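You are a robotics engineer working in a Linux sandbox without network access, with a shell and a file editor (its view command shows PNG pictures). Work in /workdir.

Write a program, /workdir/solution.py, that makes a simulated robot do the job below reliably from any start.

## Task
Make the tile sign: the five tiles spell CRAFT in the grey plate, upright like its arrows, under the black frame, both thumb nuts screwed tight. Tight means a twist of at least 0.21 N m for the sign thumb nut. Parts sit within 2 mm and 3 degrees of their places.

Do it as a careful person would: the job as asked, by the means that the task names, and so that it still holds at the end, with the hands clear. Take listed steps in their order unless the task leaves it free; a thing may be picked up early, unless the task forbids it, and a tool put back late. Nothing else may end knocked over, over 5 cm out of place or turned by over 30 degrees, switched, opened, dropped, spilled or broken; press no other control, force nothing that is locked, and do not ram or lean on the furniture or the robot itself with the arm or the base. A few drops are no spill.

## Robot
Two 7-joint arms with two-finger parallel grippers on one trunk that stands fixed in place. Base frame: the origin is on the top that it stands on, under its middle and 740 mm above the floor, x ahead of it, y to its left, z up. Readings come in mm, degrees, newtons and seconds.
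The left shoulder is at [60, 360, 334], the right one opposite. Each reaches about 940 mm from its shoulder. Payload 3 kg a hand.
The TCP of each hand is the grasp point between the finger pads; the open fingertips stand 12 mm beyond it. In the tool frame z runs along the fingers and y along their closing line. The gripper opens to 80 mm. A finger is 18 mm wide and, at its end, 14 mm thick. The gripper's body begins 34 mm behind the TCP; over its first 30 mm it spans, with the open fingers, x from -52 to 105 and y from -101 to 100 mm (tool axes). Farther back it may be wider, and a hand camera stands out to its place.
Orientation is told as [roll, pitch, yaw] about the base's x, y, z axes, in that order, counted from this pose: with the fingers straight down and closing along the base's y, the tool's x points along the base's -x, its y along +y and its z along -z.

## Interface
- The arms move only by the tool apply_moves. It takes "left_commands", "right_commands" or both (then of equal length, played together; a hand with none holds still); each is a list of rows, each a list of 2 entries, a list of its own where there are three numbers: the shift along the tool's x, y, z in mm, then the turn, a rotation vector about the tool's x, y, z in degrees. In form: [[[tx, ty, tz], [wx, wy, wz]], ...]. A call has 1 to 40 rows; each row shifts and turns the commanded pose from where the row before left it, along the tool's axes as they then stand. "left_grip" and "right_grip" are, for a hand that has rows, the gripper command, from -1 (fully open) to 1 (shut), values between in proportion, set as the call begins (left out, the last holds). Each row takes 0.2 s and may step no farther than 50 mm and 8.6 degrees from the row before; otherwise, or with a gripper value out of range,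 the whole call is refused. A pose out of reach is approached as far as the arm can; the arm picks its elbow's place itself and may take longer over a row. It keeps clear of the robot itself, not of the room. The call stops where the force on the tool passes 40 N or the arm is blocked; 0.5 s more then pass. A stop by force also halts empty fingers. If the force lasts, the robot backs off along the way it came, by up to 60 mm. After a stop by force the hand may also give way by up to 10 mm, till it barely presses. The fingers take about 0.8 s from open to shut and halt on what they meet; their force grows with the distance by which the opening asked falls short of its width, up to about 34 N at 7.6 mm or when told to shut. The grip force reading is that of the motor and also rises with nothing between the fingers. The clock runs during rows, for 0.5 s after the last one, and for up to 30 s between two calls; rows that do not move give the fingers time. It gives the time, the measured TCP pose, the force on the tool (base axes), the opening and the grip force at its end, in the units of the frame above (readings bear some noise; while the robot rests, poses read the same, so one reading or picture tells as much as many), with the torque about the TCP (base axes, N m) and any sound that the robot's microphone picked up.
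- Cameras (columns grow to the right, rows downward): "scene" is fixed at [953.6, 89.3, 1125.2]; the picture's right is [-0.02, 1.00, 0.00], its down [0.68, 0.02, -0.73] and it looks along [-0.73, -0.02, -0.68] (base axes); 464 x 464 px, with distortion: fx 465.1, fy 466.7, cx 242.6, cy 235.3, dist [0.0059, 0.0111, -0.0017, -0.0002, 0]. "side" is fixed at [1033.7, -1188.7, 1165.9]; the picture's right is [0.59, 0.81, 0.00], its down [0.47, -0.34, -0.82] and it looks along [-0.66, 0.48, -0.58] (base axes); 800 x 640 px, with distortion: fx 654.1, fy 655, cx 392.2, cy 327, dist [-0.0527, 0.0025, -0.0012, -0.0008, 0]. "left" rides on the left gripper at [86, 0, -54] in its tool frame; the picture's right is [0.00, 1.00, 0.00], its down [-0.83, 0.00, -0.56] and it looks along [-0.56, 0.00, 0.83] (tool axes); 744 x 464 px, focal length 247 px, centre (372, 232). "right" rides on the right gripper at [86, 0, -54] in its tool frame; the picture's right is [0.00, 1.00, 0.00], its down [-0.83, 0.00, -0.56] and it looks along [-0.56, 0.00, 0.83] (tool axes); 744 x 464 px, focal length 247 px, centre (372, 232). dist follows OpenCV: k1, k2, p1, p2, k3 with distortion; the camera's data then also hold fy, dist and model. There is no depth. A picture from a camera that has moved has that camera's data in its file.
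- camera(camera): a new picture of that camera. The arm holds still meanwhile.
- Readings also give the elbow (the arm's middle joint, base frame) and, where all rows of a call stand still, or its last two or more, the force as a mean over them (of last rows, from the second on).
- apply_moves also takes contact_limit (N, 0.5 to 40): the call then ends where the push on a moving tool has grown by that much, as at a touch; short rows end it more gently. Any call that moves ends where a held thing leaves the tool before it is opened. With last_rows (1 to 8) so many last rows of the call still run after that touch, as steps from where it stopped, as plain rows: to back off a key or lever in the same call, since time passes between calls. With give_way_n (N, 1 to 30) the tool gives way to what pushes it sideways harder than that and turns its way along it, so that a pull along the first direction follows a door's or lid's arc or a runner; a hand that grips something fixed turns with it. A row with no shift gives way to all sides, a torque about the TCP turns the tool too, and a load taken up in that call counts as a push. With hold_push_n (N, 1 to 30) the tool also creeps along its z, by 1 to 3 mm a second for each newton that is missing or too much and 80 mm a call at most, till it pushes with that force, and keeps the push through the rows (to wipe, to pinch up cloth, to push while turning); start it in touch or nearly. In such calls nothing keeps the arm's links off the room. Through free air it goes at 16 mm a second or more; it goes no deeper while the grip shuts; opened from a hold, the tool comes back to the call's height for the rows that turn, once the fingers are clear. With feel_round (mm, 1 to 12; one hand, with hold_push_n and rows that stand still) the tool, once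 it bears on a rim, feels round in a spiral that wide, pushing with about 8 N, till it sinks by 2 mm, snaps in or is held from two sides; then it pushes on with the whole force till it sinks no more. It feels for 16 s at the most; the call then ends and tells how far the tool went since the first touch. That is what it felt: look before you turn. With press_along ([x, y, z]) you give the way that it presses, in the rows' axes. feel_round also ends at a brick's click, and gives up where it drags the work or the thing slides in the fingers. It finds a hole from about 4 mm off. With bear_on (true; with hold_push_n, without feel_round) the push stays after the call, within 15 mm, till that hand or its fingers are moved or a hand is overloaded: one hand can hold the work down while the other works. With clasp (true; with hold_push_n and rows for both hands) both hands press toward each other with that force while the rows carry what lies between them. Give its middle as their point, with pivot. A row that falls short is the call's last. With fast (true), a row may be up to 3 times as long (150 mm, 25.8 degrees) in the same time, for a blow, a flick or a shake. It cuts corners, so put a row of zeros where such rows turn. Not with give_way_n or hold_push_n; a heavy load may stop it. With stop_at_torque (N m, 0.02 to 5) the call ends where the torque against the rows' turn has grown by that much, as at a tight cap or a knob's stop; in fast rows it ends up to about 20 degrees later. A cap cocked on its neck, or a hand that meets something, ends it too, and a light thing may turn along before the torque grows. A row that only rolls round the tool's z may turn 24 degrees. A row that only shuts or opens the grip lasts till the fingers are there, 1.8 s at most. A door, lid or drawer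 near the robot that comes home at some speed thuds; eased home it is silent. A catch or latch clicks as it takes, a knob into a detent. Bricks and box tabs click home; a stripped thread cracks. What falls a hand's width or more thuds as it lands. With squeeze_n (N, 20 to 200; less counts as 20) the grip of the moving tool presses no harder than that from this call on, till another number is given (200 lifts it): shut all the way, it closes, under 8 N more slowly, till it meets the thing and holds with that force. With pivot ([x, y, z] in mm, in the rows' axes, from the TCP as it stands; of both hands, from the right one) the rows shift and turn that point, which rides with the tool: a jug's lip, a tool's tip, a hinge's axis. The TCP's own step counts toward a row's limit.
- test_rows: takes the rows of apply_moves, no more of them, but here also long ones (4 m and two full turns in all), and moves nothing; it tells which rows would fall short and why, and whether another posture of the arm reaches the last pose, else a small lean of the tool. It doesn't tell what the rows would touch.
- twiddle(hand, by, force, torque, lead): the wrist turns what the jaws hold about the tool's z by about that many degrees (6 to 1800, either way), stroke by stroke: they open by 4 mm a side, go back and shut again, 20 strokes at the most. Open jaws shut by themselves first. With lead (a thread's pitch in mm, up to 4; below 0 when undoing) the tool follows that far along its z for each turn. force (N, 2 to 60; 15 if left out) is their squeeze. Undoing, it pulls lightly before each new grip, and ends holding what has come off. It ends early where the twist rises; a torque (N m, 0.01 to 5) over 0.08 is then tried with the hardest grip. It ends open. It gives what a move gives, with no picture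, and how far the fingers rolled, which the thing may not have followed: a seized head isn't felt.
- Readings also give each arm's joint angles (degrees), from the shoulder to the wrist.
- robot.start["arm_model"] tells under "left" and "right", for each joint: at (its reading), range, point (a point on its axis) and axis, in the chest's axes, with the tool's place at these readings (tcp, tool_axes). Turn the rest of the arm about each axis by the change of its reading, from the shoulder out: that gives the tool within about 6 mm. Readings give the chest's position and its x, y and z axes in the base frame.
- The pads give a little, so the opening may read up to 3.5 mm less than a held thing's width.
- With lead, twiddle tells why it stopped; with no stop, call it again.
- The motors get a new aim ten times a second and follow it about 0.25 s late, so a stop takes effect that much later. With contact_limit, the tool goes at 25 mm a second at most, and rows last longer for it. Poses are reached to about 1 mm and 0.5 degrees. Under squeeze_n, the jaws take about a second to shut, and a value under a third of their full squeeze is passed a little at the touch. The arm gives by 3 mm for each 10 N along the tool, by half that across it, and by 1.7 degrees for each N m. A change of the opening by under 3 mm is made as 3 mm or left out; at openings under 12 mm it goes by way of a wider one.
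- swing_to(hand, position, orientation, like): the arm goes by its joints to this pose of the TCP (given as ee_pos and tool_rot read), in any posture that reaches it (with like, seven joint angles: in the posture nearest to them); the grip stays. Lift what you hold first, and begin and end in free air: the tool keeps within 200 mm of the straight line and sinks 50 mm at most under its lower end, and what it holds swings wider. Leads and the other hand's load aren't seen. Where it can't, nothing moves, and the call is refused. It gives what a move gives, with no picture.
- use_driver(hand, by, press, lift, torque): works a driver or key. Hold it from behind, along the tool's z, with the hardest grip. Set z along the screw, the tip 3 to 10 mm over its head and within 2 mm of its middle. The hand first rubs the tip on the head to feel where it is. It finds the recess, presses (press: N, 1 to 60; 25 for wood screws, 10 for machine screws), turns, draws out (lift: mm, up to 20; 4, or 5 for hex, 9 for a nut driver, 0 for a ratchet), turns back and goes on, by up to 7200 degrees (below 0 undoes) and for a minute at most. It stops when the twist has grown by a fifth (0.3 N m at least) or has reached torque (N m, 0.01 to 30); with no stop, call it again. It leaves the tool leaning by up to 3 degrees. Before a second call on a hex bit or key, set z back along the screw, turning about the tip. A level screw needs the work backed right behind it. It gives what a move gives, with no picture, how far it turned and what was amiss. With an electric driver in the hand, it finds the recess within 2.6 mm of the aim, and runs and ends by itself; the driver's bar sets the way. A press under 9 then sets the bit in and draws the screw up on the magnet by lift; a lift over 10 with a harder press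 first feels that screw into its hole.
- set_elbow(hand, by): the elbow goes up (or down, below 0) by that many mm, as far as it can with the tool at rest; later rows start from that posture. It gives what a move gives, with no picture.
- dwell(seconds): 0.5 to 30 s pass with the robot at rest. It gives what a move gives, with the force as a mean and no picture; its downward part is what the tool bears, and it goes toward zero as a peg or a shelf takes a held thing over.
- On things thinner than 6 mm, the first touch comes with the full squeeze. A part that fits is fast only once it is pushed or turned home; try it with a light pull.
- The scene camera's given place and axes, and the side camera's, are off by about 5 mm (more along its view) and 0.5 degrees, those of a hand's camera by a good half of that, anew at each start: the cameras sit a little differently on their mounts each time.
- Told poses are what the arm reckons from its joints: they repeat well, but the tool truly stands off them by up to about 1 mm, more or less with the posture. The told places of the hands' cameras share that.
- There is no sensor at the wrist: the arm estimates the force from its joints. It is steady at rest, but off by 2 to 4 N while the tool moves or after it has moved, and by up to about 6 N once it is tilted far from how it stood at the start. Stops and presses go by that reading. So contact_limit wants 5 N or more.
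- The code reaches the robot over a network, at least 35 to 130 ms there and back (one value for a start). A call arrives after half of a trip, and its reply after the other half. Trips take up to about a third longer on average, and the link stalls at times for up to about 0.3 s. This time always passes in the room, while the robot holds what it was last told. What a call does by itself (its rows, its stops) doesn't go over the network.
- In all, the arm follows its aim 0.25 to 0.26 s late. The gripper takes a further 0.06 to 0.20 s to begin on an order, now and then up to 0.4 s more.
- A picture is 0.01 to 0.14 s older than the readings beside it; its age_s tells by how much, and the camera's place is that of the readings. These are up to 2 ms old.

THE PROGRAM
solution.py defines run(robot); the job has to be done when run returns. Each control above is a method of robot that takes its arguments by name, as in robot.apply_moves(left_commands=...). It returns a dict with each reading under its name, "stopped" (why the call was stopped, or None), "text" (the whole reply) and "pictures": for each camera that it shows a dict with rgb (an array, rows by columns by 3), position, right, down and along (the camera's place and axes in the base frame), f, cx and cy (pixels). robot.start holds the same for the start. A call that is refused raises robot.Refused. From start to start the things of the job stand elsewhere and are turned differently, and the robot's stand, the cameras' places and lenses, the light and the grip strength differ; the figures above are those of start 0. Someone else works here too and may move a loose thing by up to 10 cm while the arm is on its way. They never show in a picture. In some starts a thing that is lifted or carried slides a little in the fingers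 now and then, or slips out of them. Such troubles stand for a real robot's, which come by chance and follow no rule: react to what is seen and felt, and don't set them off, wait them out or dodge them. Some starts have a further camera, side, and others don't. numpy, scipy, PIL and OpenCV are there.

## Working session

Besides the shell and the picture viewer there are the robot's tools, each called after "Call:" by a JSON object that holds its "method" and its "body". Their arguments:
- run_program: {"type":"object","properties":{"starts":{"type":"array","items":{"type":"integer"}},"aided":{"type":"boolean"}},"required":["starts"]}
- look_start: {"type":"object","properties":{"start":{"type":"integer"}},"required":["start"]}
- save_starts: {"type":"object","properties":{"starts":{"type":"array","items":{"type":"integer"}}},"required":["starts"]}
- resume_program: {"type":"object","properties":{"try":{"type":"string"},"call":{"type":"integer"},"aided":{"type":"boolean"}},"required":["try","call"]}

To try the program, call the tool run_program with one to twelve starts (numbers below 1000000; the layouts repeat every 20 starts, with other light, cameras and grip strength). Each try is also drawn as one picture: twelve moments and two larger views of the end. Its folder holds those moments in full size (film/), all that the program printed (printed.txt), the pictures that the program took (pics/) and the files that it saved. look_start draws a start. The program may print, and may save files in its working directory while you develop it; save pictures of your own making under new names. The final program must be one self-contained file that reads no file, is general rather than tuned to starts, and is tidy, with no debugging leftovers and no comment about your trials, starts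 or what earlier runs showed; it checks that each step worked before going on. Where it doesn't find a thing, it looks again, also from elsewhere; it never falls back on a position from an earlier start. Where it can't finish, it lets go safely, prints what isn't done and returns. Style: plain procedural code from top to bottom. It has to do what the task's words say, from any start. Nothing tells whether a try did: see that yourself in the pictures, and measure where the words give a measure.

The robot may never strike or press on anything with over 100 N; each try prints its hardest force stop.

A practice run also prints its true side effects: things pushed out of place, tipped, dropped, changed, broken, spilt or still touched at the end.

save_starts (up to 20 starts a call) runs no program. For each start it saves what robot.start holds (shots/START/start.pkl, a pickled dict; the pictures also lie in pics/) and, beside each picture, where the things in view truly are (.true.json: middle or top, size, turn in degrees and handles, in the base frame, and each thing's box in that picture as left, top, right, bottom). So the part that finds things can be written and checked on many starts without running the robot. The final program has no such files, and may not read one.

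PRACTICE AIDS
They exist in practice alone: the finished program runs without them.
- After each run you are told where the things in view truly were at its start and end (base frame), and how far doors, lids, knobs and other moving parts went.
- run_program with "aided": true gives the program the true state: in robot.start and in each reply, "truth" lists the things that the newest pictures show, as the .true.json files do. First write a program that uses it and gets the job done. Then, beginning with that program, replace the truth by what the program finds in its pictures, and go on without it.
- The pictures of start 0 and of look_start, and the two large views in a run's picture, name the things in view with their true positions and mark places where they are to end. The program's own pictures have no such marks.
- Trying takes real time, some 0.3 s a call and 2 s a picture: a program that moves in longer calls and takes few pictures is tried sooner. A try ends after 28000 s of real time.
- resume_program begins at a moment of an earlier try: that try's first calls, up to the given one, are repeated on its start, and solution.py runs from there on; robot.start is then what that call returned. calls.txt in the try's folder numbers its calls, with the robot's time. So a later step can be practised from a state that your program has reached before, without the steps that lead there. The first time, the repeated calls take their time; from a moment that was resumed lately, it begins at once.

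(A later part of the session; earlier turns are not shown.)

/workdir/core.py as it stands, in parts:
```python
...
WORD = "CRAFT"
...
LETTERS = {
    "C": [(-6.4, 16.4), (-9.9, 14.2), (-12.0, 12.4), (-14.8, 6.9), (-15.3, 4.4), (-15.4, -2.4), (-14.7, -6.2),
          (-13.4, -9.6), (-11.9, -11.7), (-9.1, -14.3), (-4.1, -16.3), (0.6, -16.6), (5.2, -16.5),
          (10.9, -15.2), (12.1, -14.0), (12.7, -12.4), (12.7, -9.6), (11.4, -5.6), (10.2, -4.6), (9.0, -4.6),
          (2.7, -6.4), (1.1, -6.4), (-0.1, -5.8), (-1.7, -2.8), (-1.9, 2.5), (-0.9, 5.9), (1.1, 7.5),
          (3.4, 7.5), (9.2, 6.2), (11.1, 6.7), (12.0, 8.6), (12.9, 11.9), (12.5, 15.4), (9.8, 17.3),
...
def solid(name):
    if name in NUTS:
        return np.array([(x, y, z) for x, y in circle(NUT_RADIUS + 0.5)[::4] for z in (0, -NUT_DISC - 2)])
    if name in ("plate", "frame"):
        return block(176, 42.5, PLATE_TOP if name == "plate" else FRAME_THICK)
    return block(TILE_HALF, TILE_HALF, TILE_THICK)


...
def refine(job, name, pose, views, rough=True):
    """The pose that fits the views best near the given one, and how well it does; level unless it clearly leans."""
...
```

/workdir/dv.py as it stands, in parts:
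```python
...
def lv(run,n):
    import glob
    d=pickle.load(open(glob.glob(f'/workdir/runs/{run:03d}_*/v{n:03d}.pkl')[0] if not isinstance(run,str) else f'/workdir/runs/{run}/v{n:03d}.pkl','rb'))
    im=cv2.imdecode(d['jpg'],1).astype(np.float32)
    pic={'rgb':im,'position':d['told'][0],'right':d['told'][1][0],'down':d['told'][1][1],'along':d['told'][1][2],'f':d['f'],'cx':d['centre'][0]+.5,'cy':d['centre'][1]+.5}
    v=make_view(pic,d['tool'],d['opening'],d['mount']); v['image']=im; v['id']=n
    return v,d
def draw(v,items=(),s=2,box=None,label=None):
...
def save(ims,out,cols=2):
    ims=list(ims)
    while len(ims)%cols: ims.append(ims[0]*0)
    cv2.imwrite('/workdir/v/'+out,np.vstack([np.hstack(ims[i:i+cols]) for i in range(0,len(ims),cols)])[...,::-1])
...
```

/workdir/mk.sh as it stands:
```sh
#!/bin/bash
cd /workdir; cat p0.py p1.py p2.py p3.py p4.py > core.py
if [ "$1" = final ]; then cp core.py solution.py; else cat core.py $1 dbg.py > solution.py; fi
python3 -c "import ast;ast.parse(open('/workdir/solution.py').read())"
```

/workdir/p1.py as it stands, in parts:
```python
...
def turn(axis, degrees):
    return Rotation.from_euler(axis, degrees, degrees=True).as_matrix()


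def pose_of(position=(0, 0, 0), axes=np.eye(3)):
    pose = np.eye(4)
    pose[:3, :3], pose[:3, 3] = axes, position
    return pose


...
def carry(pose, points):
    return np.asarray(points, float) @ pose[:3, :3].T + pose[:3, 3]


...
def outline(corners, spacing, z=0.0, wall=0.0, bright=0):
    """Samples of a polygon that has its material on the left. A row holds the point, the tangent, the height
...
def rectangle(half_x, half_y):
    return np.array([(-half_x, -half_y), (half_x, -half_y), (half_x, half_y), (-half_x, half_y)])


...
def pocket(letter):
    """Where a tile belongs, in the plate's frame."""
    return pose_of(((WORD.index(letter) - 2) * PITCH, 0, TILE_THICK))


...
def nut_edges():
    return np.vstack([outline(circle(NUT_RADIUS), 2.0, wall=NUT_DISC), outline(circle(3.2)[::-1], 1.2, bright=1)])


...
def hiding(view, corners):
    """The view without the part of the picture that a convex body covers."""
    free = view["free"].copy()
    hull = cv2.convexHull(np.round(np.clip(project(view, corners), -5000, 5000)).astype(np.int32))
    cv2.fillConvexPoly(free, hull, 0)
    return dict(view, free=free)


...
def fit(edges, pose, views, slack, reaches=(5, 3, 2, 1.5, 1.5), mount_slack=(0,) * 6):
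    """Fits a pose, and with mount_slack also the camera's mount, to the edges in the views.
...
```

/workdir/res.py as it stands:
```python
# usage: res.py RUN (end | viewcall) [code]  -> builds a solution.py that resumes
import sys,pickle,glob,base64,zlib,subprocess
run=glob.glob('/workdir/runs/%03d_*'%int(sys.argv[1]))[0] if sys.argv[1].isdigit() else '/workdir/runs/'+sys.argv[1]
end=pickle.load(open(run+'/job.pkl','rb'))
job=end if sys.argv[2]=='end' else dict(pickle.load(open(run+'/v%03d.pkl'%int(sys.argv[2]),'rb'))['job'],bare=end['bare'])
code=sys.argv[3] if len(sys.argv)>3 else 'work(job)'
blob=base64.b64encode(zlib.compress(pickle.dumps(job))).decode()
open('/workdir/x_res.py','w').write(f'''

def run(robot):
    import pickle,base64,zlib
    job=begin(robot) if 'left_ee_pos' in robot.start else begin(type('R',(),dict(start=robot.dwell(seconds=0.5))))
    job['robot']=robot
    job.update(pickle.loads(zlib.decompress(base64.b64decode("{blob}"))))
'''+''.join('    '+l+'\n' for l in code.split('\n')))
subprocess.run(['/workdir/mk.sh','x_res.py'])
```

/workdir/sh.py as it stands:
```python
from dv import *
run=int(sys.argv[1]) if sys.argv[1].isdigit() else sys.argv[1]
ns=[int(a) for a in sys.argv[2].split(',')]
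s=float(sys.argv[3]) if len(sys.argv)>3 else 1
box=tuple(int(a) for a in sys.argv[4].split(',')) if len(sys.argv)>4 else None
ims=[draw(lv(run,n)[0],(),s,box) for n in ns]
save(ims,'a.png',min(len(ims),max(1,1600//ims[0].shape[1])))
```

```bash
cd /workdir && ./lg 011
```

```text
#2 278s r apply T[292.8 -78.5 75.3|86.8 t0.2] w17.7 q [ 47   6   3 162  -1  12 -36] F [2.4, 0.2, -2.4] 
yaw want [0. 0. 0.] 0.00 got [ 0.   -0.27  0.4 ] -0.22 [46.8, 6.0, 3.3, 161.7, -1.0, 12.3, -35.9]
yaw want [0. 0. 0.] 0.00 got [ 0.   -0.27  0.3 ] -0.22 [46.8, 6.0, 3.3, 161.7, -1.0, 12.3, -35.9]
yaw want [0. 0. 0.] 0.10 got [ 0.   -0.27  0.3 ] -0.22 [46.8, 6.0, 3.3, 161.7, -1.0, 12.3, -35.9]
yaw want [0. 0. 0.] 0.20 got [ 0.1  -0.27  0.  ] 0.28 [46.7, 6.1, 3.3, 161.7, -1.2, 12.2, -36.2]
yaw want [0. 0. 0.] 0.30 got [ 0.   -0.27  0.  ] 0.28 [46.7, 6.1, 3.3, 161.7, -1.2, 12.2, -36.2]
yaw want [0. 0. 0.] 0.40 got [ 0.   -0.27  0.  ] 0.28 [46.7, 6.1, 3.3, 161.7, -1.2, 12.2, -36.2]
yaw want [0. 0. 0.] 0.50 got [ 0.   -0.27  0.  ] 0.28 [46.7, 6.1, 3.3, 161.7, -1.2, 12.2, -36.2]
yaw want [0. 0. 0.] 0.60 got [ 0.   -0.27  0.  ] 0.28 [46.7, 6.1, 3.3, 161.7, -1.2, 12.2, -36.2]
yaw want [0. 0. 0.] 0.70 got [ 0.1  -0.37  0.6 ] 0.78 [46.7, 5.9, 3.3, 161.8, -1.4, 12.3, -36.5]
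yaw want [0. 0. 0.] 0.80 got [ 0.   -0.27  0.6 ] 0.78 [46.7, 5.9, 3.3, 161.8, -1.4, 12.3, -36.5]
yaw want [0. 0. 0.] 0.70 got [ 0.   -0.27  0.6 ] 0.78 [46.7, 5.9, 3.3, 161.8, -1.4, 12.3, -36.5]
yaw want [0. 0. 0.] 0.60 got [ 0.   -0.27  0.6 ] 0.78 [46.7, 5.9, 3.3, 161.8, -1.4, 12.3, -36.5]
yaw want [0. 0. 0.] 0.50 got [ 0.1  -0.27  0.6 ] 0.78 [46.7, 5.9, 3.3, 161.8, -1.4, 12.3, -36.5]
yaw want [0. 0. 0.] 0.40 got [ 0.   -0.27  0.3 ] 0.28 [46.8, 6.0, 3.1, 161.8, -1.6, 12.2, -35.8]
yaw want [0. 0. 0.] 0.30 got [ 0.   -0.37  0.3 ] 0.28 [46.8, 6.0, 3.1, 161.8, -1.6, 12.2, -35.8]
yaw want [0. 0. 0.] 0.20 got [ 0.   -0.27  0.3 ] 0.28 [46.8, 6.0, 3.1, 161.8, -1.6, 12.2, -35.8]
yaw want [0. 0. 0.] 0.10 got [ 0.   -0.37  0.3 ] 0.28 [46.8, 6.0, 3.1, 161.8, -1.6, 12.2, -35.8]
yaw want [0. 0. 0.] 0.00 got [ 0.   -0.27  0.3 ] 0.28 [46.8, 6.0, 3.1, 161.8, -1.6, 12.2, -35.8]
yaw want [0. 0. 0.] -0.10 got [ 0.   -0.37 -0.1 ] -0.22 [47.0, 6.1, 3.0, 161.8, -1.8, 12.0, -35.2]
yaw want [0. 0. 0.] -0.20 got [ 0.   -0.37 -0.1 ] -0.22 [47.0, 6.1, 3.0, 161.8, -1.8, 12.0, -35.2]
x want [0. 0. 0.] 0.00 got [ 0.   -0.37 -0.1 ] -0.22 [47.0, 6.1, 3.0, 161.8, -1.8, 12.0, -35.2]
x want [0.2 0.  0. ] 0.00 got [ 0.   -0.37 -0.1 ] -0.22 [47.0, 6.1, 3.0, 161.8, -1.8, 12.0, -35.2]
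x want [0.4 0.  0. ] 0.00 got [ 0.   -0.37 -0.1 ] -0.22 [47.0, 6.1, 3.0, 161.8, -1.8, 12.0, -35.2]
x want [0.6 0.  0. ] 0.00 got [ 0.   -0.37 -0.1 ] -0.22 [47.0, 6.1, 3.0, 161.8, -1.8, 12.0, -35.2]
x want [0.8 0.  0. ] 0.00 got [ 1.1  -0.67  0.2 ] -0.22 [46.9, 6.0, 3.0, 161.7, -1.7, 12.2, -35.3]
x want [1. 0. 0.] 0.00 got [ 1.   -0.67  0.2 ] -0.22 [46.9, 6.0, 3.0, 161.7, -1.7, 12.2, -35.3]
x want [1.2 0.  0. ] 0.00 got [ 1.   -0.67  0.2 ] -0.22 [46.9, 6.0, 3.0, 161.7, -1.7, 12.2, -35.3]
x want [1.4 0.  0. ] 0.00 got [ 1.   -0.67  0.2 ] -0.22 [46.9, 6.0, 3.0, 161.7, -1.7, 12.2, -35.3]
x want [1.6 0.  0. ] 0.00 got [ 1.   -0.67  0.2 ] -0.22 [46.9, 6.0, 3.0, 161.7, -1.7, 12.2, -35.3]
x want [1.4 0.  0. ] 0.00 got [ 1.   -0.67  0.2 ] -0.22 [46.9, 6.0, 3.0, 161.7, -1.7, 12.2, -35.3]
x want [1.2 0.  0. ] 0.00 got [ 1.   -0.67  0.2 ] -0.22 [46.9, 6.0, 3.0, 161.7, -1.7, 12.2, -35.3]
x want [1. 0. 0.] 0.00 got [ 1.   -0.67  0.2 ] -0.22 [46.9, 6.0, 3.0, 161.7, -1.7, 12.2, -35.3]
x want [0.8 0.  0. ] 0.00 got [ 1.   -0.67  0.2 ] -0.22 [46.9, 6.0, 3.0, 161.7, -1.7, 12.2, -35.3]
x want [0.6 0.  0. ] 0.00 got [ 1.   -0.67  0.2 ] -0.22 [46.9, 6.0, 3.0, 161.7, -1.7, 12.2, -35.3]
x want [0.4 0.  0. ] 0.00 got [ 0.2  -0.17  0.1 ] -0.12 [47.0, 6.0, 3.0, 161.8, -1.8, 12.1, -35.2]
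x want [0.2 0.  0. ] 0.00 got [ 0.2  -0.27  0.  ] -0.22 [46.9, 6.0, 3.0, 161.8, -1.8, 12.1, -35.2]
x want [0. 0. 0.] 0.00 got [ 0.2  -0.27  0.1 ] -0.22 [46.9, 6.0, 3.0, 161.8, -1.8, 12.1, -35.2]
x want [-0.2  0.   0. ] 0.00 got [ 0.2  -0.27  0.1 ] -0.22 [46.9, 6.0, 3.0, 161.8, -1.8, 12.1, -35.2]
x want [-0.4  0.   0. ] 0.00 got [ 0.2  -0.27  0.1 ] -0.22 [46.9, 6.0, 3.0, 161.8, -1.8, 12.1, -35.2]
y want [0. 0. 0.] 0.00 got [ 0.2  -0.27  0.1 ] -0.22 [46.9, 6.0, 3.0, 161.8, -1.8, 12.1, -35.2]
y want [0.  0.2 0. ] 0.00 got [ 0.2  -0.27  0.1 ] -0.22 [46.9, 6.0, 3.0, 161.8, -1.8, 12.1, -35.2]
y want [0.  0.4 0. ] 0.00 got [ 0.3   0.63 -0.4 ] -0.22 [47.0, 6.2, 3.0, 161.6, -1.9, 12.1, -35.0]
y want [0.  0.6 0. ] 0.00 got [0.2  0.33 0.4 ] -0.22 [47.0, 6.0, 3.0, 161.7, -1.8, 12.2, -35.1]
y want [0.  0.8 0. ] 0.00 got [0.2  0.33 0.4 ] -0.22 [47.0, 6.0, 3.0, 161.6, -1.8, 12.2, -35.1]
y want [0. 1. 0.] 0.00 got [0.2  0.33 0.4 ] -0.22 [47.0, 6.0, 3.0, 161.6, -1.8, 12.2, -35.1]
y want [0.  1.2 0. ] 0.00 got [0.2  0.33 0.4 ] -0.22 [47.0, 6.0, 3.0, 161.6, -1.8, 12.2, -35.1]
y want [0.  1.4 0. ] 0.00 got [ 0.1   1.53 -0.2 ] -0.22 [47.1, 6.2, 3.1, 161.5, -1.8, 12.2, -35.0]
y want [0.  1.6 0. ] 0.00 got [ 0.1   1.53 -0.2 ] -0.22 [47.0, 6.2, 3.1, 161.5, -1.8, 12.2, -35.0]
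y want [0.  1.4 0. ] 0.00 got [ 0.1   1.53 -0.2 ] -0.22 [47.0, 6.2, 3.1, 161.5, -1.8, 12.2, -35.0]
y want [0.  1.2 0. ] 0.00 got [ 0.1   1.53 -0.2 ] -0.22 [47.0, 6.2, 3.1, 161.5, -1.8, 12.2, -35.0]
y want [0. 1. 0.] 0.00 got [ 0.1   1.53 -0.2 ] -0.22 [47.0, 6.2, 3.1, 161.5, -1.8, 12.2, -35.0]
y want [0.  0.8 0. ] 0.00 got [ 0.3   0.43 -0.1 ] -0.22 [47.0, 6.1, 3.0, 161.6, -1.8, 12.1, -35.1]
y want [0.  0.6 0. ] 0.00 got [0.3  0.43 0.1 ] -0.22 [47.0, 6.0, 3.1, 161.7, -1.8, 12.2, -35.1]
y want [0.  0.4 0. ] 0.00 got [0.3  0.43 0.1 ] -0.22 [47.0, 6.0, 3.1, 161.7, -1.8, 12.2, -35.1]
y want [0.  0.2 0. ] 0.00 got [0.3  0.43 0.1 ] -0.22 [47.0, 6.0, 3.1, 161.7, -1.8, 12.2, -35.1]
y want [0. 0. 0.] 0.00 got [0.3  0.43 0.1 ] -0.22 [47.0, 6.0, 3.1, 161.7, -1.8, 12.2, -35.1]
y want [ 0.  -0.2  0. ] 0.00 got [ 0.1  -0.67 -0.1 ] -0.22 [46.9, 6.0, 3.0, 161.8, -1.8, 12.1, -35.2]
y want [ 0.  -0.4  0. ] 0.00 got [ 0.1  -0.67 -0.1 ] -0.22 [46.9, 6.0, 3.0, 161.8, -1.8, 12.1, -35.2]
z want [0. 0. 0.] 0.00 got [ 0.1  -0.67 -0.1 ] -0.22 [46.9, 6.0, 3.0, 161.8, -1.8, 12.1, -35.2]
z want [ 0.  0. -1.] 0.00 got [ 0.1  -0.67 -0.4 ] -0.22 [46.9, 6.1, 3.0, 161.8, -1.8, 12.0, -35.2]
z want [ 0.  0. -2.] 0.00 got [ 0.3  -0.67 -2.  ] -0.22 [46.9, 6.4, 3.0, 161.7, -1.9, 11.8, -35.1]
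z want [ 0.  0. -3.] 0.00 got [ 0.1   0.33 -3.8 ] -0.22 [47.0, 6.8, 2.9, 161.5, -2.0, 11.6, -34.9]
z want [ 0.  0. -4.] 0.00 got [ 0.2   0.23 -4.  ] -0.22 [47.0, 6.9, 2.9, 161.5, -2.1, 11.5, -34.9]
z want [ 0.  0. -5.] 0.00 got [ 0.2   0.23 -5.  ] -0.22 [47.0, 7.3, 2.9, 161.5, -2.2, 11.2, -34.8]
z want [ 0.  0. -6.] 0.00 got [ 0.2   0.23 -5.2 ] -0.22 [47.0, 7.3, 2.9, 161.5, -2.2, 11.1, -34.8]
z want [ 0.  0. -7.] 0.00 got [ 0.4   0.33 -6.9 ] -0.22 [47.0, 7.6, 2.8, 161.4, -2.3, 10.8, -34.8]
z want [ 0.  0. -8.] 0.00 got [ 0.3   0.23 -8.3 ] -0.22 [47.1, 7.9, 2.8, 161.4, -2.4, 10.6, -34.7]
away want [3. 3. 3.] 2.00 got [2.8  2.93 3.5 ] 2.18 [45.9, 5.6, 4.1, 161.1, -1.4, 13.3, -37.9]
back want [0. 0. 0.] 0.00 got [-0.3   0.13  0.4 ] 0.18 [46.2, 6.0, 3.8, 161.7, -1.7, 12.3, -35.5]
away want [-3.  3.  3.] -2.00 got [-2.9   2.73  2.9 ] -1.62 [46.9, 5.4, 3.7, 161.8, -1.8, 12.8, -33.0]
back want [0. 0. 0.] 0.00 got [ 0.   -0.17 -0.2 ] -0.22 [45.9, 6.0, 4.2, 161.7, -0.5, 12.4, -36.3]
away want [3. 3. 3.] 2.00 got [2.9  2.83 2.8 ] 2.08 [45.6, 5.8, 4.4, 161.0, -1.0, 13.3, -38.2]
back want [0. 0. 0.] 0.00 got [-0.1   0.23  0.1 ] 0.08 [46.0, 6.1, 4.0, 161.6, -1.3, 12.4, -35.8]
away want [-3.  3.  3.] -2.00 got [-2.9   2.53  3.2 ] -1.72 [46.6, 5.4, 4.0, 161.7, -1.4, 13.0, -33.3]
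back want [0. 0. 0.] 0.00 got [-0.6  -0.27  0.1 ] -0.22 [46.1, 6.0, 3.9, 161.8, -1.8, 12.2, -35.1]
away want [3. 3. 3.] 2.00 got [3.2  2.73 3.1 ] 1.98 [45.8, 5.8, 4.0, 161.0, -2.2, 13.2, -37.0]
back want [0. 0. 0.] 0.00 got [ 0.4  -0.47  0.  ] 0.08 [45.8, 6.0, 4.0, 161.6, -1.7, 12.5, -35.6]
away want [-3.  3.  3.] -2.00 got [-3.    2.83  2.7 ] -1.82 [46.6, 5.4, 4.1, 161.7, -1.7, 12.9, -32.9]
back want [0. 0. 0.] 0.00 got [ 0.6  -0.17  0.4 ] -0.32 [45.9, 6.0, 3.9, 161.7, -2.1, 12.2, -34.8]
dwell want [0. 0. 0.] 0.00 got [ 0.4  -0.27  0.3 ] -0.32 [45.9, 6.0, 3.9, 161.7, -2.2, 12.3, -34.7]
dwell want [0. 0. 0.] 0.00 got [ 0.4  -0.27  0.3 ] -0.32 [45.9, 6.0, 3.9, 161.7, -2.2, 12.3, -34.7]
dwell want [0. 0. 0.] 0.00 got [ 0.4  -0.27  0.3 ] -0.32 [45.9, 6.0, 3.9, 161.7, -2.2, 12.3, -34.7]
END CRAFT {} 2 calls 95 s
```

```bash
cd /workdir && tail -3 runs/009_start8/calls.txt; python3 res.py 9 end 'name="second nut"
hand,direct=pick_up(job,name)
end=min(studs_free(job), key=lambda end: over_stud(job, hand, end)[0])
tool=over_stud(job,hand,end)[1]
for z in (110,80,66):
    travel(job,hand,at_height(tool,z)); v=look(job,hand); see_in_hand(job,hand,v)
    print(_f(refine(job,"frame",job["where"]["frame"],[hiding(v,carry(held_pose(job,hand),solid(name)))])))
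for sp in (-30,30,60):
    travel(job,hand,pointing_down(at_height(tool,75)[:3,3],heading(tool)+sp)); v=look(job,hand); see_in_hand(job,hand,v)
    print(_f(refine(job,"frame",job["where"]["frame"],[hiding(v,carry(held_pose(job,hand),solid(name)))])))
travel(job,hand,at_height(tool,70))'
```

```text
248 296.7 s apply_moves
249 296.7 s camera
250 296.8 s camera
```

Call:
{"method": "resume_program", "body": {"try": "009_start8", "call": 248, "aided": true}}

```text
start 8: the program ran to its end; ended at 331 s after 33 calls; force stops 0; side effects: ts nut1 is still touched; picture: runs/012_start8/film.png
truly, at the start (base frame, mm): sign plate middle [251.0, -74.0, 19.0], turned -96.0 degrees; purple letter tile middle [392.0, 194.0, 20.0], turned -81.0 degrees; green letter tile middle [378.0, 283.0, 20.0], turned 9.0 degrees; yellow letter tile middle [303.0, 180.0, 20.0], turned -81.0 degrees; red letter tile middle [365.0, -341.0, 20.0], turned 179.0 degrees; blue letter tile middle [363.0, -431.0, 20.0], turned -91.0 degrees; sign frame middle [408.0, -77.0, 23.0], turned -83.0 degrees; sign thumb nut middle [281.0, 295.0, 16.0], turned 49.0 degrees; sign thumb nut middle [291.0, -377.0, 16.0], turned 41.0 degrees; frame rest board middle [408.0, -77.0, 10.0], turned -83.0 degrees; right tile board middle [319.0, -385.0, 8.0], turned -91.0 degrees; left tile board middle [340.0, 231.0, 8.0], turned -81.0 degrees; first print browser page middle [363.0, -792.0, 553.0], turned to -44.0 degrees (shut -55.0, open 55.0)
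truly, at the end (base frame, mm): sign plate middle [259.0, -75.0, 19.0], turned -93.0 degrees; purple letter tile middle [253.0, -190.0, 16.0], turned -93.0 degrees; green letter tile middle [259.0, -75.0, 16.0], turned -93.0 degrees; yellow letter tile middle [262.0, -17.0, 16.0], turned -93.0 degrees; red letter tile middle [265.0, 41.0, 16.0], turned -93.0 degrees; blue letter tile middle [256.0, -133.0, 16.0], turned -93.0 degrees; sign frame middle [259.0, -74.0, 24.0], turned -93.0 degrees; sign thumb nut middle [271.0, 86.0, 60.0], turned 9.0 degrees; left tile board middle [340.0, 231.0, 8.0], turned -81.0 degrees; frame rest board middle [408.0, -77.0, 10.0], turned -83.0 degrees; first print browser page middle [363.0, -792.0, 553.0], turned to -44.0 degrees (shut -55.0, open 55.0)
truly, parts that move: first print browser page turns from -55 (shut) to 55 (open) degrees: -44 at the start, -44 to -44 on the way, -44 at the end
                                                            
                                                                                                                                                                                                        
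                                                                                                                                                                                                        
                                                                                                                                                                                                        
                                                                                                                                                                                                        
                                                                                                                                                                                                        
                                                                                                                                                                                                        
                                                                                                                                                                                                        
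                                                                                                                                                                                                        
                                                                                                                                                                                                        
                                                                                                                                                                                                        
                                                                                                                                                                                                        
                                                                                                                                                                                                        
END CRAFT {} 33 calls 49 s
```

```bash
cd /workdir && ./lg 012; python3 sh.py 12 $(ls runs/012*/v*.pkl | sed 's/.*v0*\([0-9]*\).pkl/\1/' | tail -6 | paste -sd,) 2.5 272,150,472,400
```

```text
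>pick_up  second nut
  #1 298s r apply T[292.8 -75.4 135.3|86.8 t0.1] w29.9 q [ 49  -7   1 162   0  24 -36] F [2.2, -0.1, -1.6] 
  #2 301s r swing T[429.9 -389.3 539.4|-0.1 t0.2] w29.9 q [ -4 -32  -1 119   0  93  -4] F [1.1, -0.2, -1.2] 
 choose_grasp  second nut = (left T[0.0 0.0 4.5|-120.0 t0.0] True) 
 #4 302s l apply T[271.0 139.1 101.0|-93.0 t0.2] w42.3 q [ -9 -14  68 170  42  20 -75] F [2.2, -1.6, -0.7] 
 #5 303s l apply T[271.3 138.8 134.8|-92.9 t0.2] w42.3 q [  0 -26  60 170  45  32 -77] F [1.1, -1.3, 0.3] 
 #6 307s l swing T[290.6 -377.9 134.9|-120.1 t0.3] w42.3 q [ 71  55   2  62  -2  63 -46] F [-1.0, -1.4, -1.1] 
 #8 308s l apply T[290.7 -377.8 66.1|-120.1 t0.1] w42.3 q [ 71  62   2  61  -3  57 -46] F [-0.1, -1.2, -0.8] 
 spot  second nut v9 [ 290.77 -378.13   20.96] 25 = P[291.9 -379.3 19.9|0.0 t0.0] 
 #11 310s l apply T[292.0 -379.4 39.1|-120.1 t0.1] w42.3 q [ 71  65   3  58  -3  56 -46] F [0.2, -2.4, -0.8] 
 #12 311s l apply T[291.7 -379.0 23.9|-120.1 t0.1] w42.3 q [ 71  67   3  57  -3  55 -46] F [1.0, -1.3, 0.9] 
 #13 312s l apply T[291.7 -379.0 23.9|-120.1 t0.1] w28.8 q [ 71  67   3  57  -3  55 -46] F [1.1, -1.5, 1.0] 
pick_up  = (left True) 
#15 317s l apply T[269.7 84.9 109.0|-153.1 t0.0] w28.8 q [  48   -4    6  166    1   18 -101] F [1.5, -1.6, -2.1] 
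 fit see_in_hand (v16) P[271.2 84.7 106.7|-33.0 t1.1] 1.00 19
see_in_hand  left v16 = True T[-1.3 -0.6 2.3|-120.1 t1.1]
(P[261.6 -74.1 26.9|87.0 t0.0] 0.98)
#18 319s l apply T[269.5 85.2 79.1|-153.1 t0.1] w28.8 q [ 47   3   5 165  -2  12 -99] F [0.5, -1.5, -0.5] 
 fit see_in_hand (v19) P[272.0 85.4 77.8|-33.0 t1.8] 0.92 19
see_in_hand  left v19 = True T[-2.0 -1.5 1.4|-120.1 t1.8]
(P[261.8 -74.4 27.1|87.0 t0.0] 0.95)
#21 321s l apply T[269.7 85.1 65.0|-153.1 t0.1] w28.8 q [ 47   6   5 165  -4   9 -98] F [-0.4, -1.4, -1.7] 
 fit see_in_hand (v22) P[272.3 85.3 63.8|-33.0 t2.0] 0.96 19
see_in_hand  left v22 = True T[-2.1 -1.6 1.3|-120.1 t2.0]
(P[261.7 -74.3 27.1|87.0 t0.0] 0.95)
#24 323s l apply T[269.7 85.2 74.4|177.2 t0.1] w28.8 q [  41    4   11  165   -4   11 -127] F [-0.5, -1.1, -1.0] 
 fit see_in_hand (v25) P[271.3 84.7 72.6|-62.7 t1.5] 0.83 15
see_in_hand  left v25 = True T[-1.1 -1.2 1.8|-120.1 t1.4]
(P[261.5 -74.6 26.8|87.0 t0.0] 0.99)
#27 326s l apply T[269.5 84.9 74.4|-123.2 t0.1] w28.8 q [ 47   4   5 165  -2  11 -69] F [1.4, -1.5, -2.1] 
 fit see_in_hand (v28) P[271.2 86.1 72.9|-3.1 t1.6] 1.00 19
see_in_hand  left v28 = True T[-1.6 -1.3 1.6|-120.1 t1.5]
(P[261.3 -74.7 26.1|87.0 t0.0] 1.00)
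#30 328s l apply T[269.8 85.5 73.6|-93.3 t0.1] w28.8 q [ 50   4   2 165  -1  10 -40] F [0.7, -0.9, -0.9] 
 fit see_in_hand (v31) P[270.6 86.9 72.4|26.8 t1.9] 0.83 15
see_in_hand  left v31 = True T[-1.3 -0.9 1.3|-120.1 t1.9]
(P[261.2 -74.5 26.6|87.0 t0.0] 0.84)
#33 331s l apply T[269.8 85.1 68.3|-153.0 t0.1] w28.8 q [ 46   6   6 165  -4  10 -98] F [1.2, -1.4, -0.2] 
END CRAFT {} 33 calls 49 s
```

View /workdir/v/a.png

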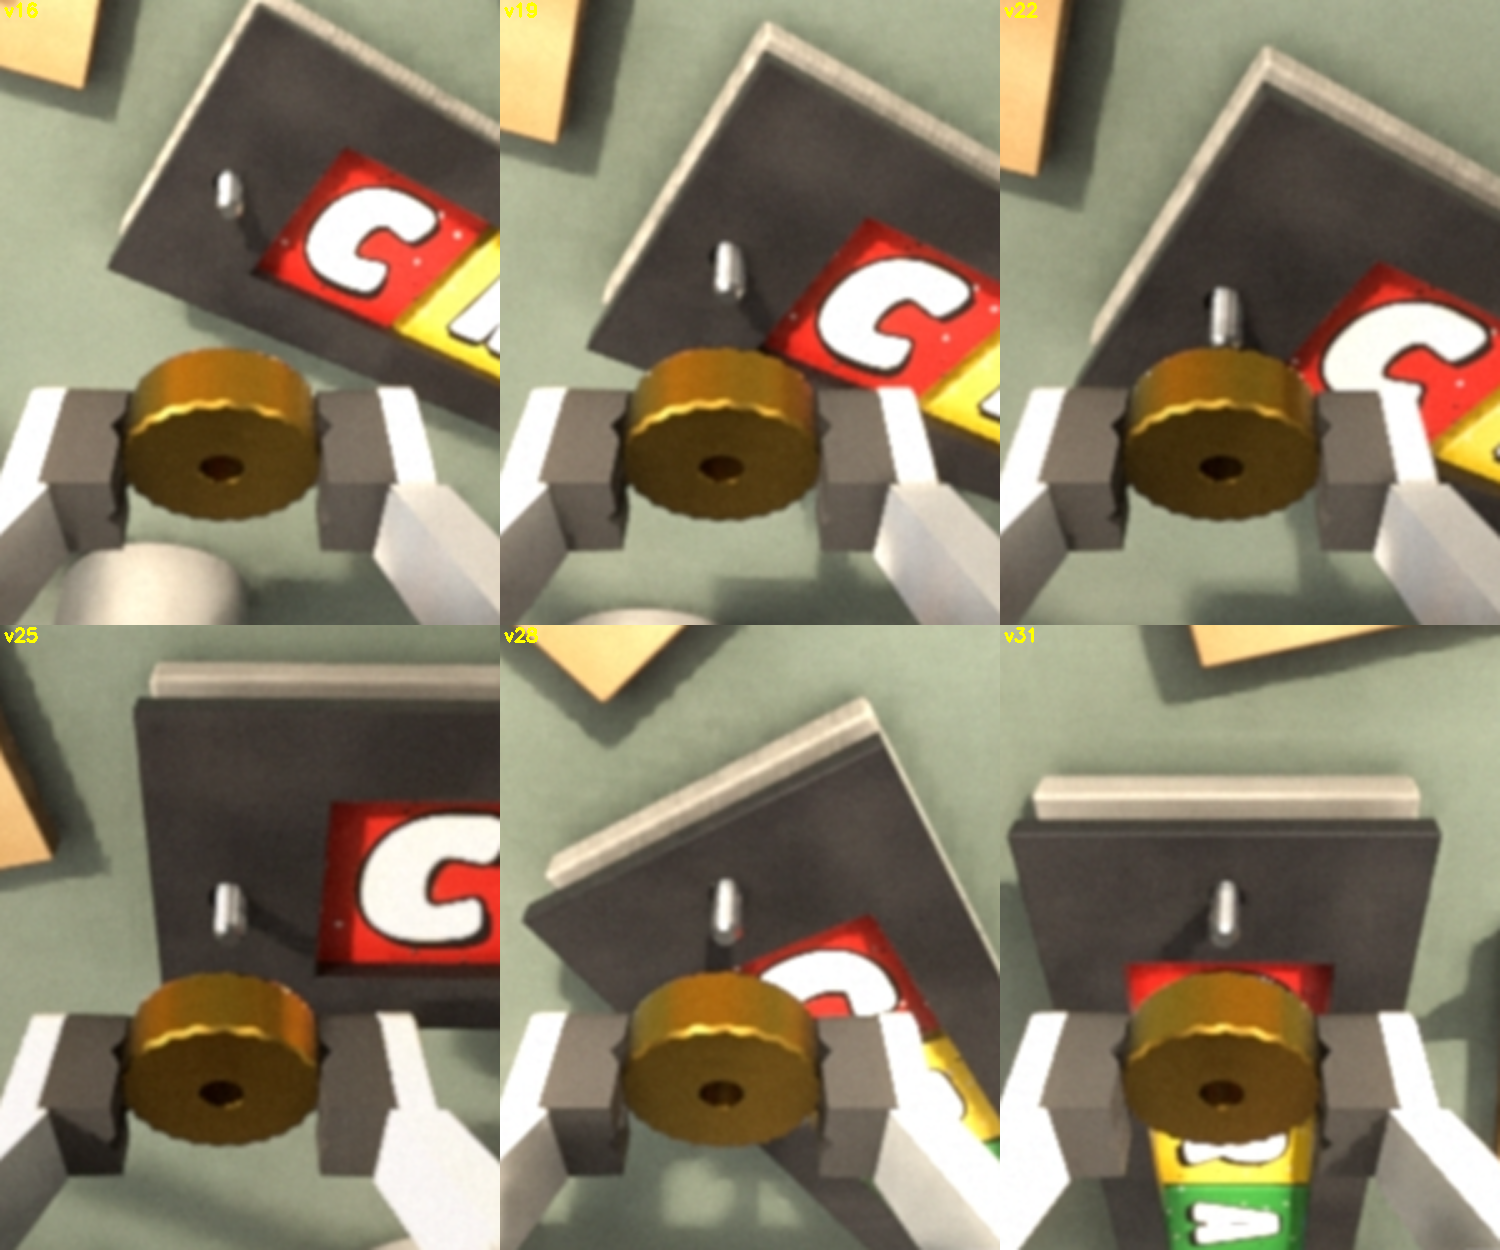

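```bash
cd /workdir && tail -1 runs/012_start8/calls.txt; python3 res.py 12 end 'hand="left"
t=job["aim"][hand]
def tr():
    print("   truth",[(x["name"][5:10],x["centre"],x["yaw"],x["tilt"]) for x in job["now"].get("truth",[]) if "nut" in x["name"] or "plate" in x["name"]], job["now"]["left_moment"])
g=pose_of((270.0-1.3,85.5+0.0,0),t[:3,:3])
for off in ((0,0),(1.5,0),(3,0),(-1.5,0),(-3,0),(0,1.5),(0,3),(0,-1.5),(0,-3),(0,0)):
    print("OFF",off)
    follow(job,hand,[shifted(g,(*off,60))],4.0)
    follow(job,hand,[shifted(g,(*off,45))],2.0,contact_limit=6); tr()
    if off!=(0,0) or job.get("x"): pass
    if off==(0,0) and job.get("x"): break
    job["x"]=1
    follow(job,hand,[at_height(job["aim"][hand],60)],4.0)
look(job,hand); tr()
act(job,"twiddle",hand=hand,by=720,force=15,lead=1.0); look(job,hand); tr()
'
```

```text
281 331.3 s apply_moves
```

Call:
{"method": "resume_program", "body": {"try": "012_start8", "call": 281, "aided": true}}

```text
start 8: the program ran to its end; ended at 388 s after 32 calls; force stops 0; side effects: none; picture: runs/013_start8/film.png
truly, at the start (base frame, mm): sign plate middle [251.0, -74.0, 19.0], turned -96.0 degrees; purple letter tile middle [392.0, 194.0, 20.0], turned -81.0 degrees; green letter tile middle [378.0, 283.0, 20.0], turned 9.0 degrees; yellow letter tile middle [303.0, 180.0, 20.0], turned -81.0 degrees; red letter tile middle [365.0, -341.0, 20.0], turned 179.0 degrees; blue letter tile middle [363.0, -431.0, 20.0], turned -91.0 degrees; sign frame middle [408.0, -77.0, 23.0], turned -83.0 degrees; sign thumb nut middle [281.0, 295.0, 16.0], turned 49.0 degrees; sign thumb nut middle [291.0, -377.0, 16.0], turned 41.0 degrees; frame rest board middle [408.0, -77.0, 10.0], turned -83.0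 degrees; right tile board middle [319.0, -385.0, 8.0], turned -91.0 degrees; left tile board middle [340.0, 231.0, 8.0], turned -81.0 degrees; first print browser page middle [363.0, -792.0, 553.0], turned to -44.0 degrees (shut -55.0, open 55.0)
truly, at the end (base frame, mm): sign plate middle [259.0, -73.0, 19.0], turned -93.0 degrees; purple letter tile middle [253.0, -189.0, 16.0], turned -93.0 degrees; green letter tile middle [259.0, -73.0, 16.0], turned -93.0 degrees; yellow letter tile middle [263.0, -15.0, 16.0], turned -93.0 degrees; red letter tile middle [266.0, 42.0, 16.0], turned -93.0 degrees; blue letter tile middle [256.0, -131.0, 16.0], turned -93.0 degrees; sign frame middle [260.0, -72.0, 24.0], turned -93.0 degrees; sign thumb nut middle [281.0, 295.0, 16.0], turned 49.0 degrees; sign thumb nut middle [275.0, 44.0, 29.0], turned 152.0 degrees; left tile board middle [340.0, 231.0, 8.0], turned -81.0 degrees; frame rest board middle [408.0, -77.0, 10.0], turned -83.0 degrees; first print browser page middle [363.0, -792.0, 553.0], turned to -44.0 degrees (shut -55.0, open 55.0)
truly, parts that move: first print browser page turns from -55 (shut) to 55 (open) degrees: -44 at the start, -44 to -44 on the way, -44 at the end
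                                                           
                                                                                                                                                                                                        
                                                                                                                                                                                                        
                                                                                                                                                                                                        
                                                                                                                                                                                                        
                                                                                                                                                                                                        
                                                                                                                                                                                                        
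                                                                                                                                                                                                        
                                                                                                                                                                                                        
                                                                                                                                                                                                        
                                                                                                                                                                                                        
                                                                                                                                                                                                        
                                                                                                                                                                                                        
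END CRAFT {} 32 calls 106 s
```

```bash
cd /workdir && ./lg 013 700 | sed 's/ q \[[^]]*\]//; s/was asked.*//'
```

```text
OFF (0, 0)
#1 332s l apply T[269.2 85.9 58.8|-153.0 t0.1] w28.8 F [1.6, -0.8, 0.4] 
#2 334s l apply T[269.4 85.7 54.3|-153.0 t0.1] w28.5 F [0.8, -1.7, 0.4] STOP row 4 (left hand): touch 
   truth [('plate', [259.0, -75.0, 19.0], -93.0, 0), ('thumb', [281.0, 295.0, 16.0], 49.0, 0), ('thumb', [271.0, 87.0, 46.0], 9.0, 2)] [0.13, 0.08, 0.1]
#3 335s l apply T[268.6 85.8 59.6|-153.0 t0.1] w28.5 F [1.4, -1.4, -1.0] 
OFF (1.5, 0)
#4 336s l apply T[270.4 85.2 60.3|-153.0 t0.1] w28.5 F [1.3, -1.0, -1.5] 
#5 337s l apply T[270.3 85.6 54.3|-153.0 t0.1] w28.5 F [0.4, -1.7, 0.5] STOP row 5 (left hand): touch 
   truth [('plate', [259.0, -75.0, 19.0], -93.0, 0), ('thumb', [281.0, 295.0, 16.0], 49.0, 0), ('thumb', [271.0, 86.0, 46.0], 10.0, 2)] [0.2, 0.11, 0.18]
#6 338s l apply T[269.9 85.5 59.9|-153.0 t0.1] w28.5 F [1.8, -1.4, -1.0] 
OFF (3, 0)
#7 339s l apply T[271.7 85.1 59.5|-153.0 t0.1] w28.5 F [1.4, -0.2, -0.5] 
#8 340s l apply T[272.1 85.2 53.9|-153.0 t0.1] w28.5 F [0.9, -1.1, -0.5] STOP row 5 (left hand): touch 
   truth [('plate', [259.0, -75.0, 19.0], -93.0, 0), ('thumb', [281.0, 295.0, 16.0], 49.0, 0), ('thumb', [273.0, 86.0, 46.0], 10.0, 2)] [0.05, 0.12, 0.23]
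#9 341s l apply T[271.7 85.2 60.3|-153.0 t0.1] w28.5 F [0.7, -2.5, -1.2] 
OFF (-1.5, 0)
#10 342s l apply T[267.6 85.1 60.7|-153.0 t0.1] w28.5 F [0.8, -2.0, -1.3] 
#11 344s l apply T[267.1 85.3 48.3|-153.0 t0.1] w28.5 F [-0.1, -0.9, -2.3] STOP row 8 (left hand): touch 
   truth [('plate', [259.0, -73.0, 19.0], -93.0, 0), ('thumb', [281.0, 295.0, 16.0], 49.0, 0), ('thumb', [268.0, 86.0, 40.0], 10.0, 0)] [0.14, -0.05, 0.15]
#12 346s l apply T[267.4 85.5 60.6|-153.0 t0.2] w28.5 F [0.6, -0.8, -0.1] 
OFF (-3, 0)
#13 346s l apply T[266.2 85.8 60.6|-153.0 t0.1] w28.5 F [1.4, -1.1, -0.7] 
#14 349s l apply T[265.9 85.5 48.1|-153.0 t0.1] w28.5 F [0.3, -0.6, -3.5] STOP row 8 (left hand): touch 
   truth [('plate', [259.0, -73.0, 19.0], -93.0, 0), ('thumb', [281.0, 295.0, 16.0], 49.0, 0), ('thumb', [267.0, 86.0, 40.0], 11.0, 0)] [-0.06, 0.04, 0.14]
#15 350s l apply T[265.7 85.7 60.3|-152.9 t0.1] w28.5 F [0.4, -1.3, -0.6] 
OFF (0, 1.5)
#16 350s l apply T[268.6 86.7 60.5|-153.0 t0.1] w28.5 F [-0.3, -0.5, -1.5] 
#17 352s l apply T[268.7 87.0 54.1|-153.0 t0.1] w28.5 F [-0.2, -1.1, 0.6] STOP row 6 (left hand): touch 
   truth [('plate', [259.0, -73.0, 19.0], -93.0, 0), ('thumb', [281.0, 295.0, 16.0], 49.0, 0), ('thumb', [270.0, 88.0, 46.0], 11.0, 0)] [0.16, 0.07, 0.22]
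#18 353s l apply T[269.0 87.1 59.3|-152.9 t0.1] w28.5 F [0.6, 0.0, -1.9] 
OFF (0, 3)
#19 354s l apply T[269.1 88.7 60.3|-153.0 t0.1] w28.5 F [0.3, -0.7, -0.7] 
#20 356s l apply T[269.0 88.0 54.0|-153.0 t0.1] w28.5 F [0.2, 0.8, -0.4] STOP row 6 (left hand): touch 
   truth [('plate', [259.0, -73.0, 19.0], -93.0, 0), ('thumb', [281.0, 295.0, 16.0], 49.0, 0), ('thumb', [270.0, 89.0, 46.0], 11.0, 0)] [-0.04, 0.12, 0.09]
#21 356s l apply T[269.0 88.3 59.6|-153.0 t0.2] w28.5 F [0.8, -1.6, -1.1] 
OFF (0, -1.5)
#22 358s l apply T[268.9 84.2 59.8|-153.0 t0.1] w28.5 F [0.3, -1.1, -0.8] 
#23 359s l apply T[268.9 84.0 53.9|-153.0 t0.1] w28.5 F [0.5, -0.8, 0.7] STOP row 5 (left hand): touch 
   truth [('plate', [259.0, -73.0, 19.0], -93.0, 0), ('thumb', [281.0, 295.0, 16.0], 49.0, 0), ('thumb', [270.0, 85.0, 46.0], 11.0, 0)] [-0.05, 0.23, 0.11]
#24 360s l apply T[268.7 84.4 59.9|-153.0 t0.1] w28.5 F [1.6, -0.4, -0.8] 
OFF (0, -3)
#25 361s l apply T[268.7 82.1 60.6|-153.0 t0.1] w28.5 F [0.6, -1.4, -1.0] 
#26 362s l apply T[268.6 82.3 54.0|-153.0 t0.1] w28.5 F [1.6, -1.5, -1.2] STOP row 5 (left hand): touch 
   truth [('plate', [259.0, -73.0, 19.0], -93.0, 0), ('thumb', [281.0, 295.0, 16.0], 49.0, 0), ('thumb', [270.0, 83.0, 46.0], 11.0, 0)] [0.11, 0.22, 0.1]
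#27 363s l apply T[268.8 82.3 59.4|-153.0 t0.1] w28.5 F [1.3, -2.3, -1.0] 
OFF (0, 0)
#28 364s l apply T[268.9 85.4 60.2|-153.0 t0.1] w28.5 F [0.3, -1.3, -0.1] 
#29 366s l apply T[269.5 85.5 53.9|-153.0 t0.1] w28.5 F [1.7, -1.8, 0.4] STOP row 6 (left hand): touch 
   truth [('plate', [259.0, -73.0, 19.0], -93.0, 0), ('thumb', [281.0, 295.0, 16.0], 49.0, 0), ('thumb', [271.0, 86.0, 46.0], 11.0, 0)] [0.15, 0.35, 0.13]
   truth [('plate', [259.0, -73.0, 19.0], -93.0, 0), ('thumb', [281.0, 295.0, 16.0], 49.0, 0), ('thumb', [271.0, 86.0, 46.0], 11.0, 0)] [0.15, 0.35, 0.13]
#31 388s l twidd T[268.8 86.0 51.0|-113.2 t0.2] w0.0 F [0.6, -1.5, -0.3] STOP the grip shut on nothing
   TW {'hand': 'left', 'by': 720, 'force': 15, 'lead': 1.0} [0.23, 0.2, 0.02] ['fingers rolled: 140.0', 'strokes: 2', 'stopped: the grip shut on nothing']
   truth [('plate', [259.0, -73.0, 19.0], -93.0, 0), ('thumb', [281.0, 295.0, 16.0], 49.0, 0), ('thumb', [275.0, 44.0, 29.0], 152.0, 180)] [0.23, 0.2, 0.02]
END CRAFT {} 32 calls 106 s
```

```bash
cd /workdir && cat > t2.py <<'E'
from dv import *
ims=[]
let=np.vstack([outline(LETTERS[l]+pocket(l)[:2,3],3.0,z=10,bright=1) for l in WORD])
foot=outline(rectangle(175.7,42.2)[::-1],3.0,z=-10.3,wall=0.1)
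for n in (16,19,22,25,28,31):
    v,d=lv(12,n); job=d['job']; nut=d['tool']@np.linalg.inv(job['grasp']['left'])
    w=hiding(v,carry(nut,solid('first nut')))
    f,s=refine(job,'frame',job['where']['frame'],[w])
    p0=f@pose_of((0,0,-16),turn('z',180))
    out='%d frame %s'%(n,carry(p0,(-160,0,28)))
    for name,e,sl in (('letters',let,(2,2,1,0,0,.5)),('foot',foot,(2,2,0.01,0,0,.5)),('both',np.vstack([let,foot]),(2,2,.5,0,0,.5))):
        r=fit(e,p0,[w],sl,(3,2,1.5,1.5)); out+=' %s %s %.2f'%(name,carry(r[0],(-160,0,28)),r[2])
    print(out)
    ims.append(draw(w,[(e,r[0]),(nut_edges(),nut)],2.5,(272,150,472,400)))
save(ims,'b.png',3)
E
python3 t2.py
```

```text
16 frame [269.96  85.64  38.86] letters [269.02  84.61  38.94] 0.98 foot [269.37  84.73  38.86] 1.00 both [269.36  84.78  39.09] 0.99
19 frame [270.12  85.43  39.12] letters [269.32  84.34  39.16] 0.99 foot [269.5   84.32  39.12] 0.96 both [269.49  84.36  39.19] 0.99
22 frame [270.    85.59  39.11] letters [269.13  84.47  39.15] 0.99 foot [269.24  84.4   39.11] 0.96 both [269.23  84.41  39.13] 0.99
25 frame [269.75  85.22  38.85] letters [269.03  84.34  38.92] 0.97 foot [268.97  85.26  38.85] 1.00 both [268.96  84.32  38.9 ] 0.97
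28 frame [269.64  85.07  38.16] letters [269.16  84.33  38.49] 1.00 foot [268.74  83.69  38.16] 0.97 both [268.74  83.6   37.91] 0.98
31 frame [269.58  85.3   38.57] letters [268.53  84.94  39.34] 1.00 foot [269.48  83.58  38.57] 1.00 both [268.55  83.84  38.92] 0.98
```

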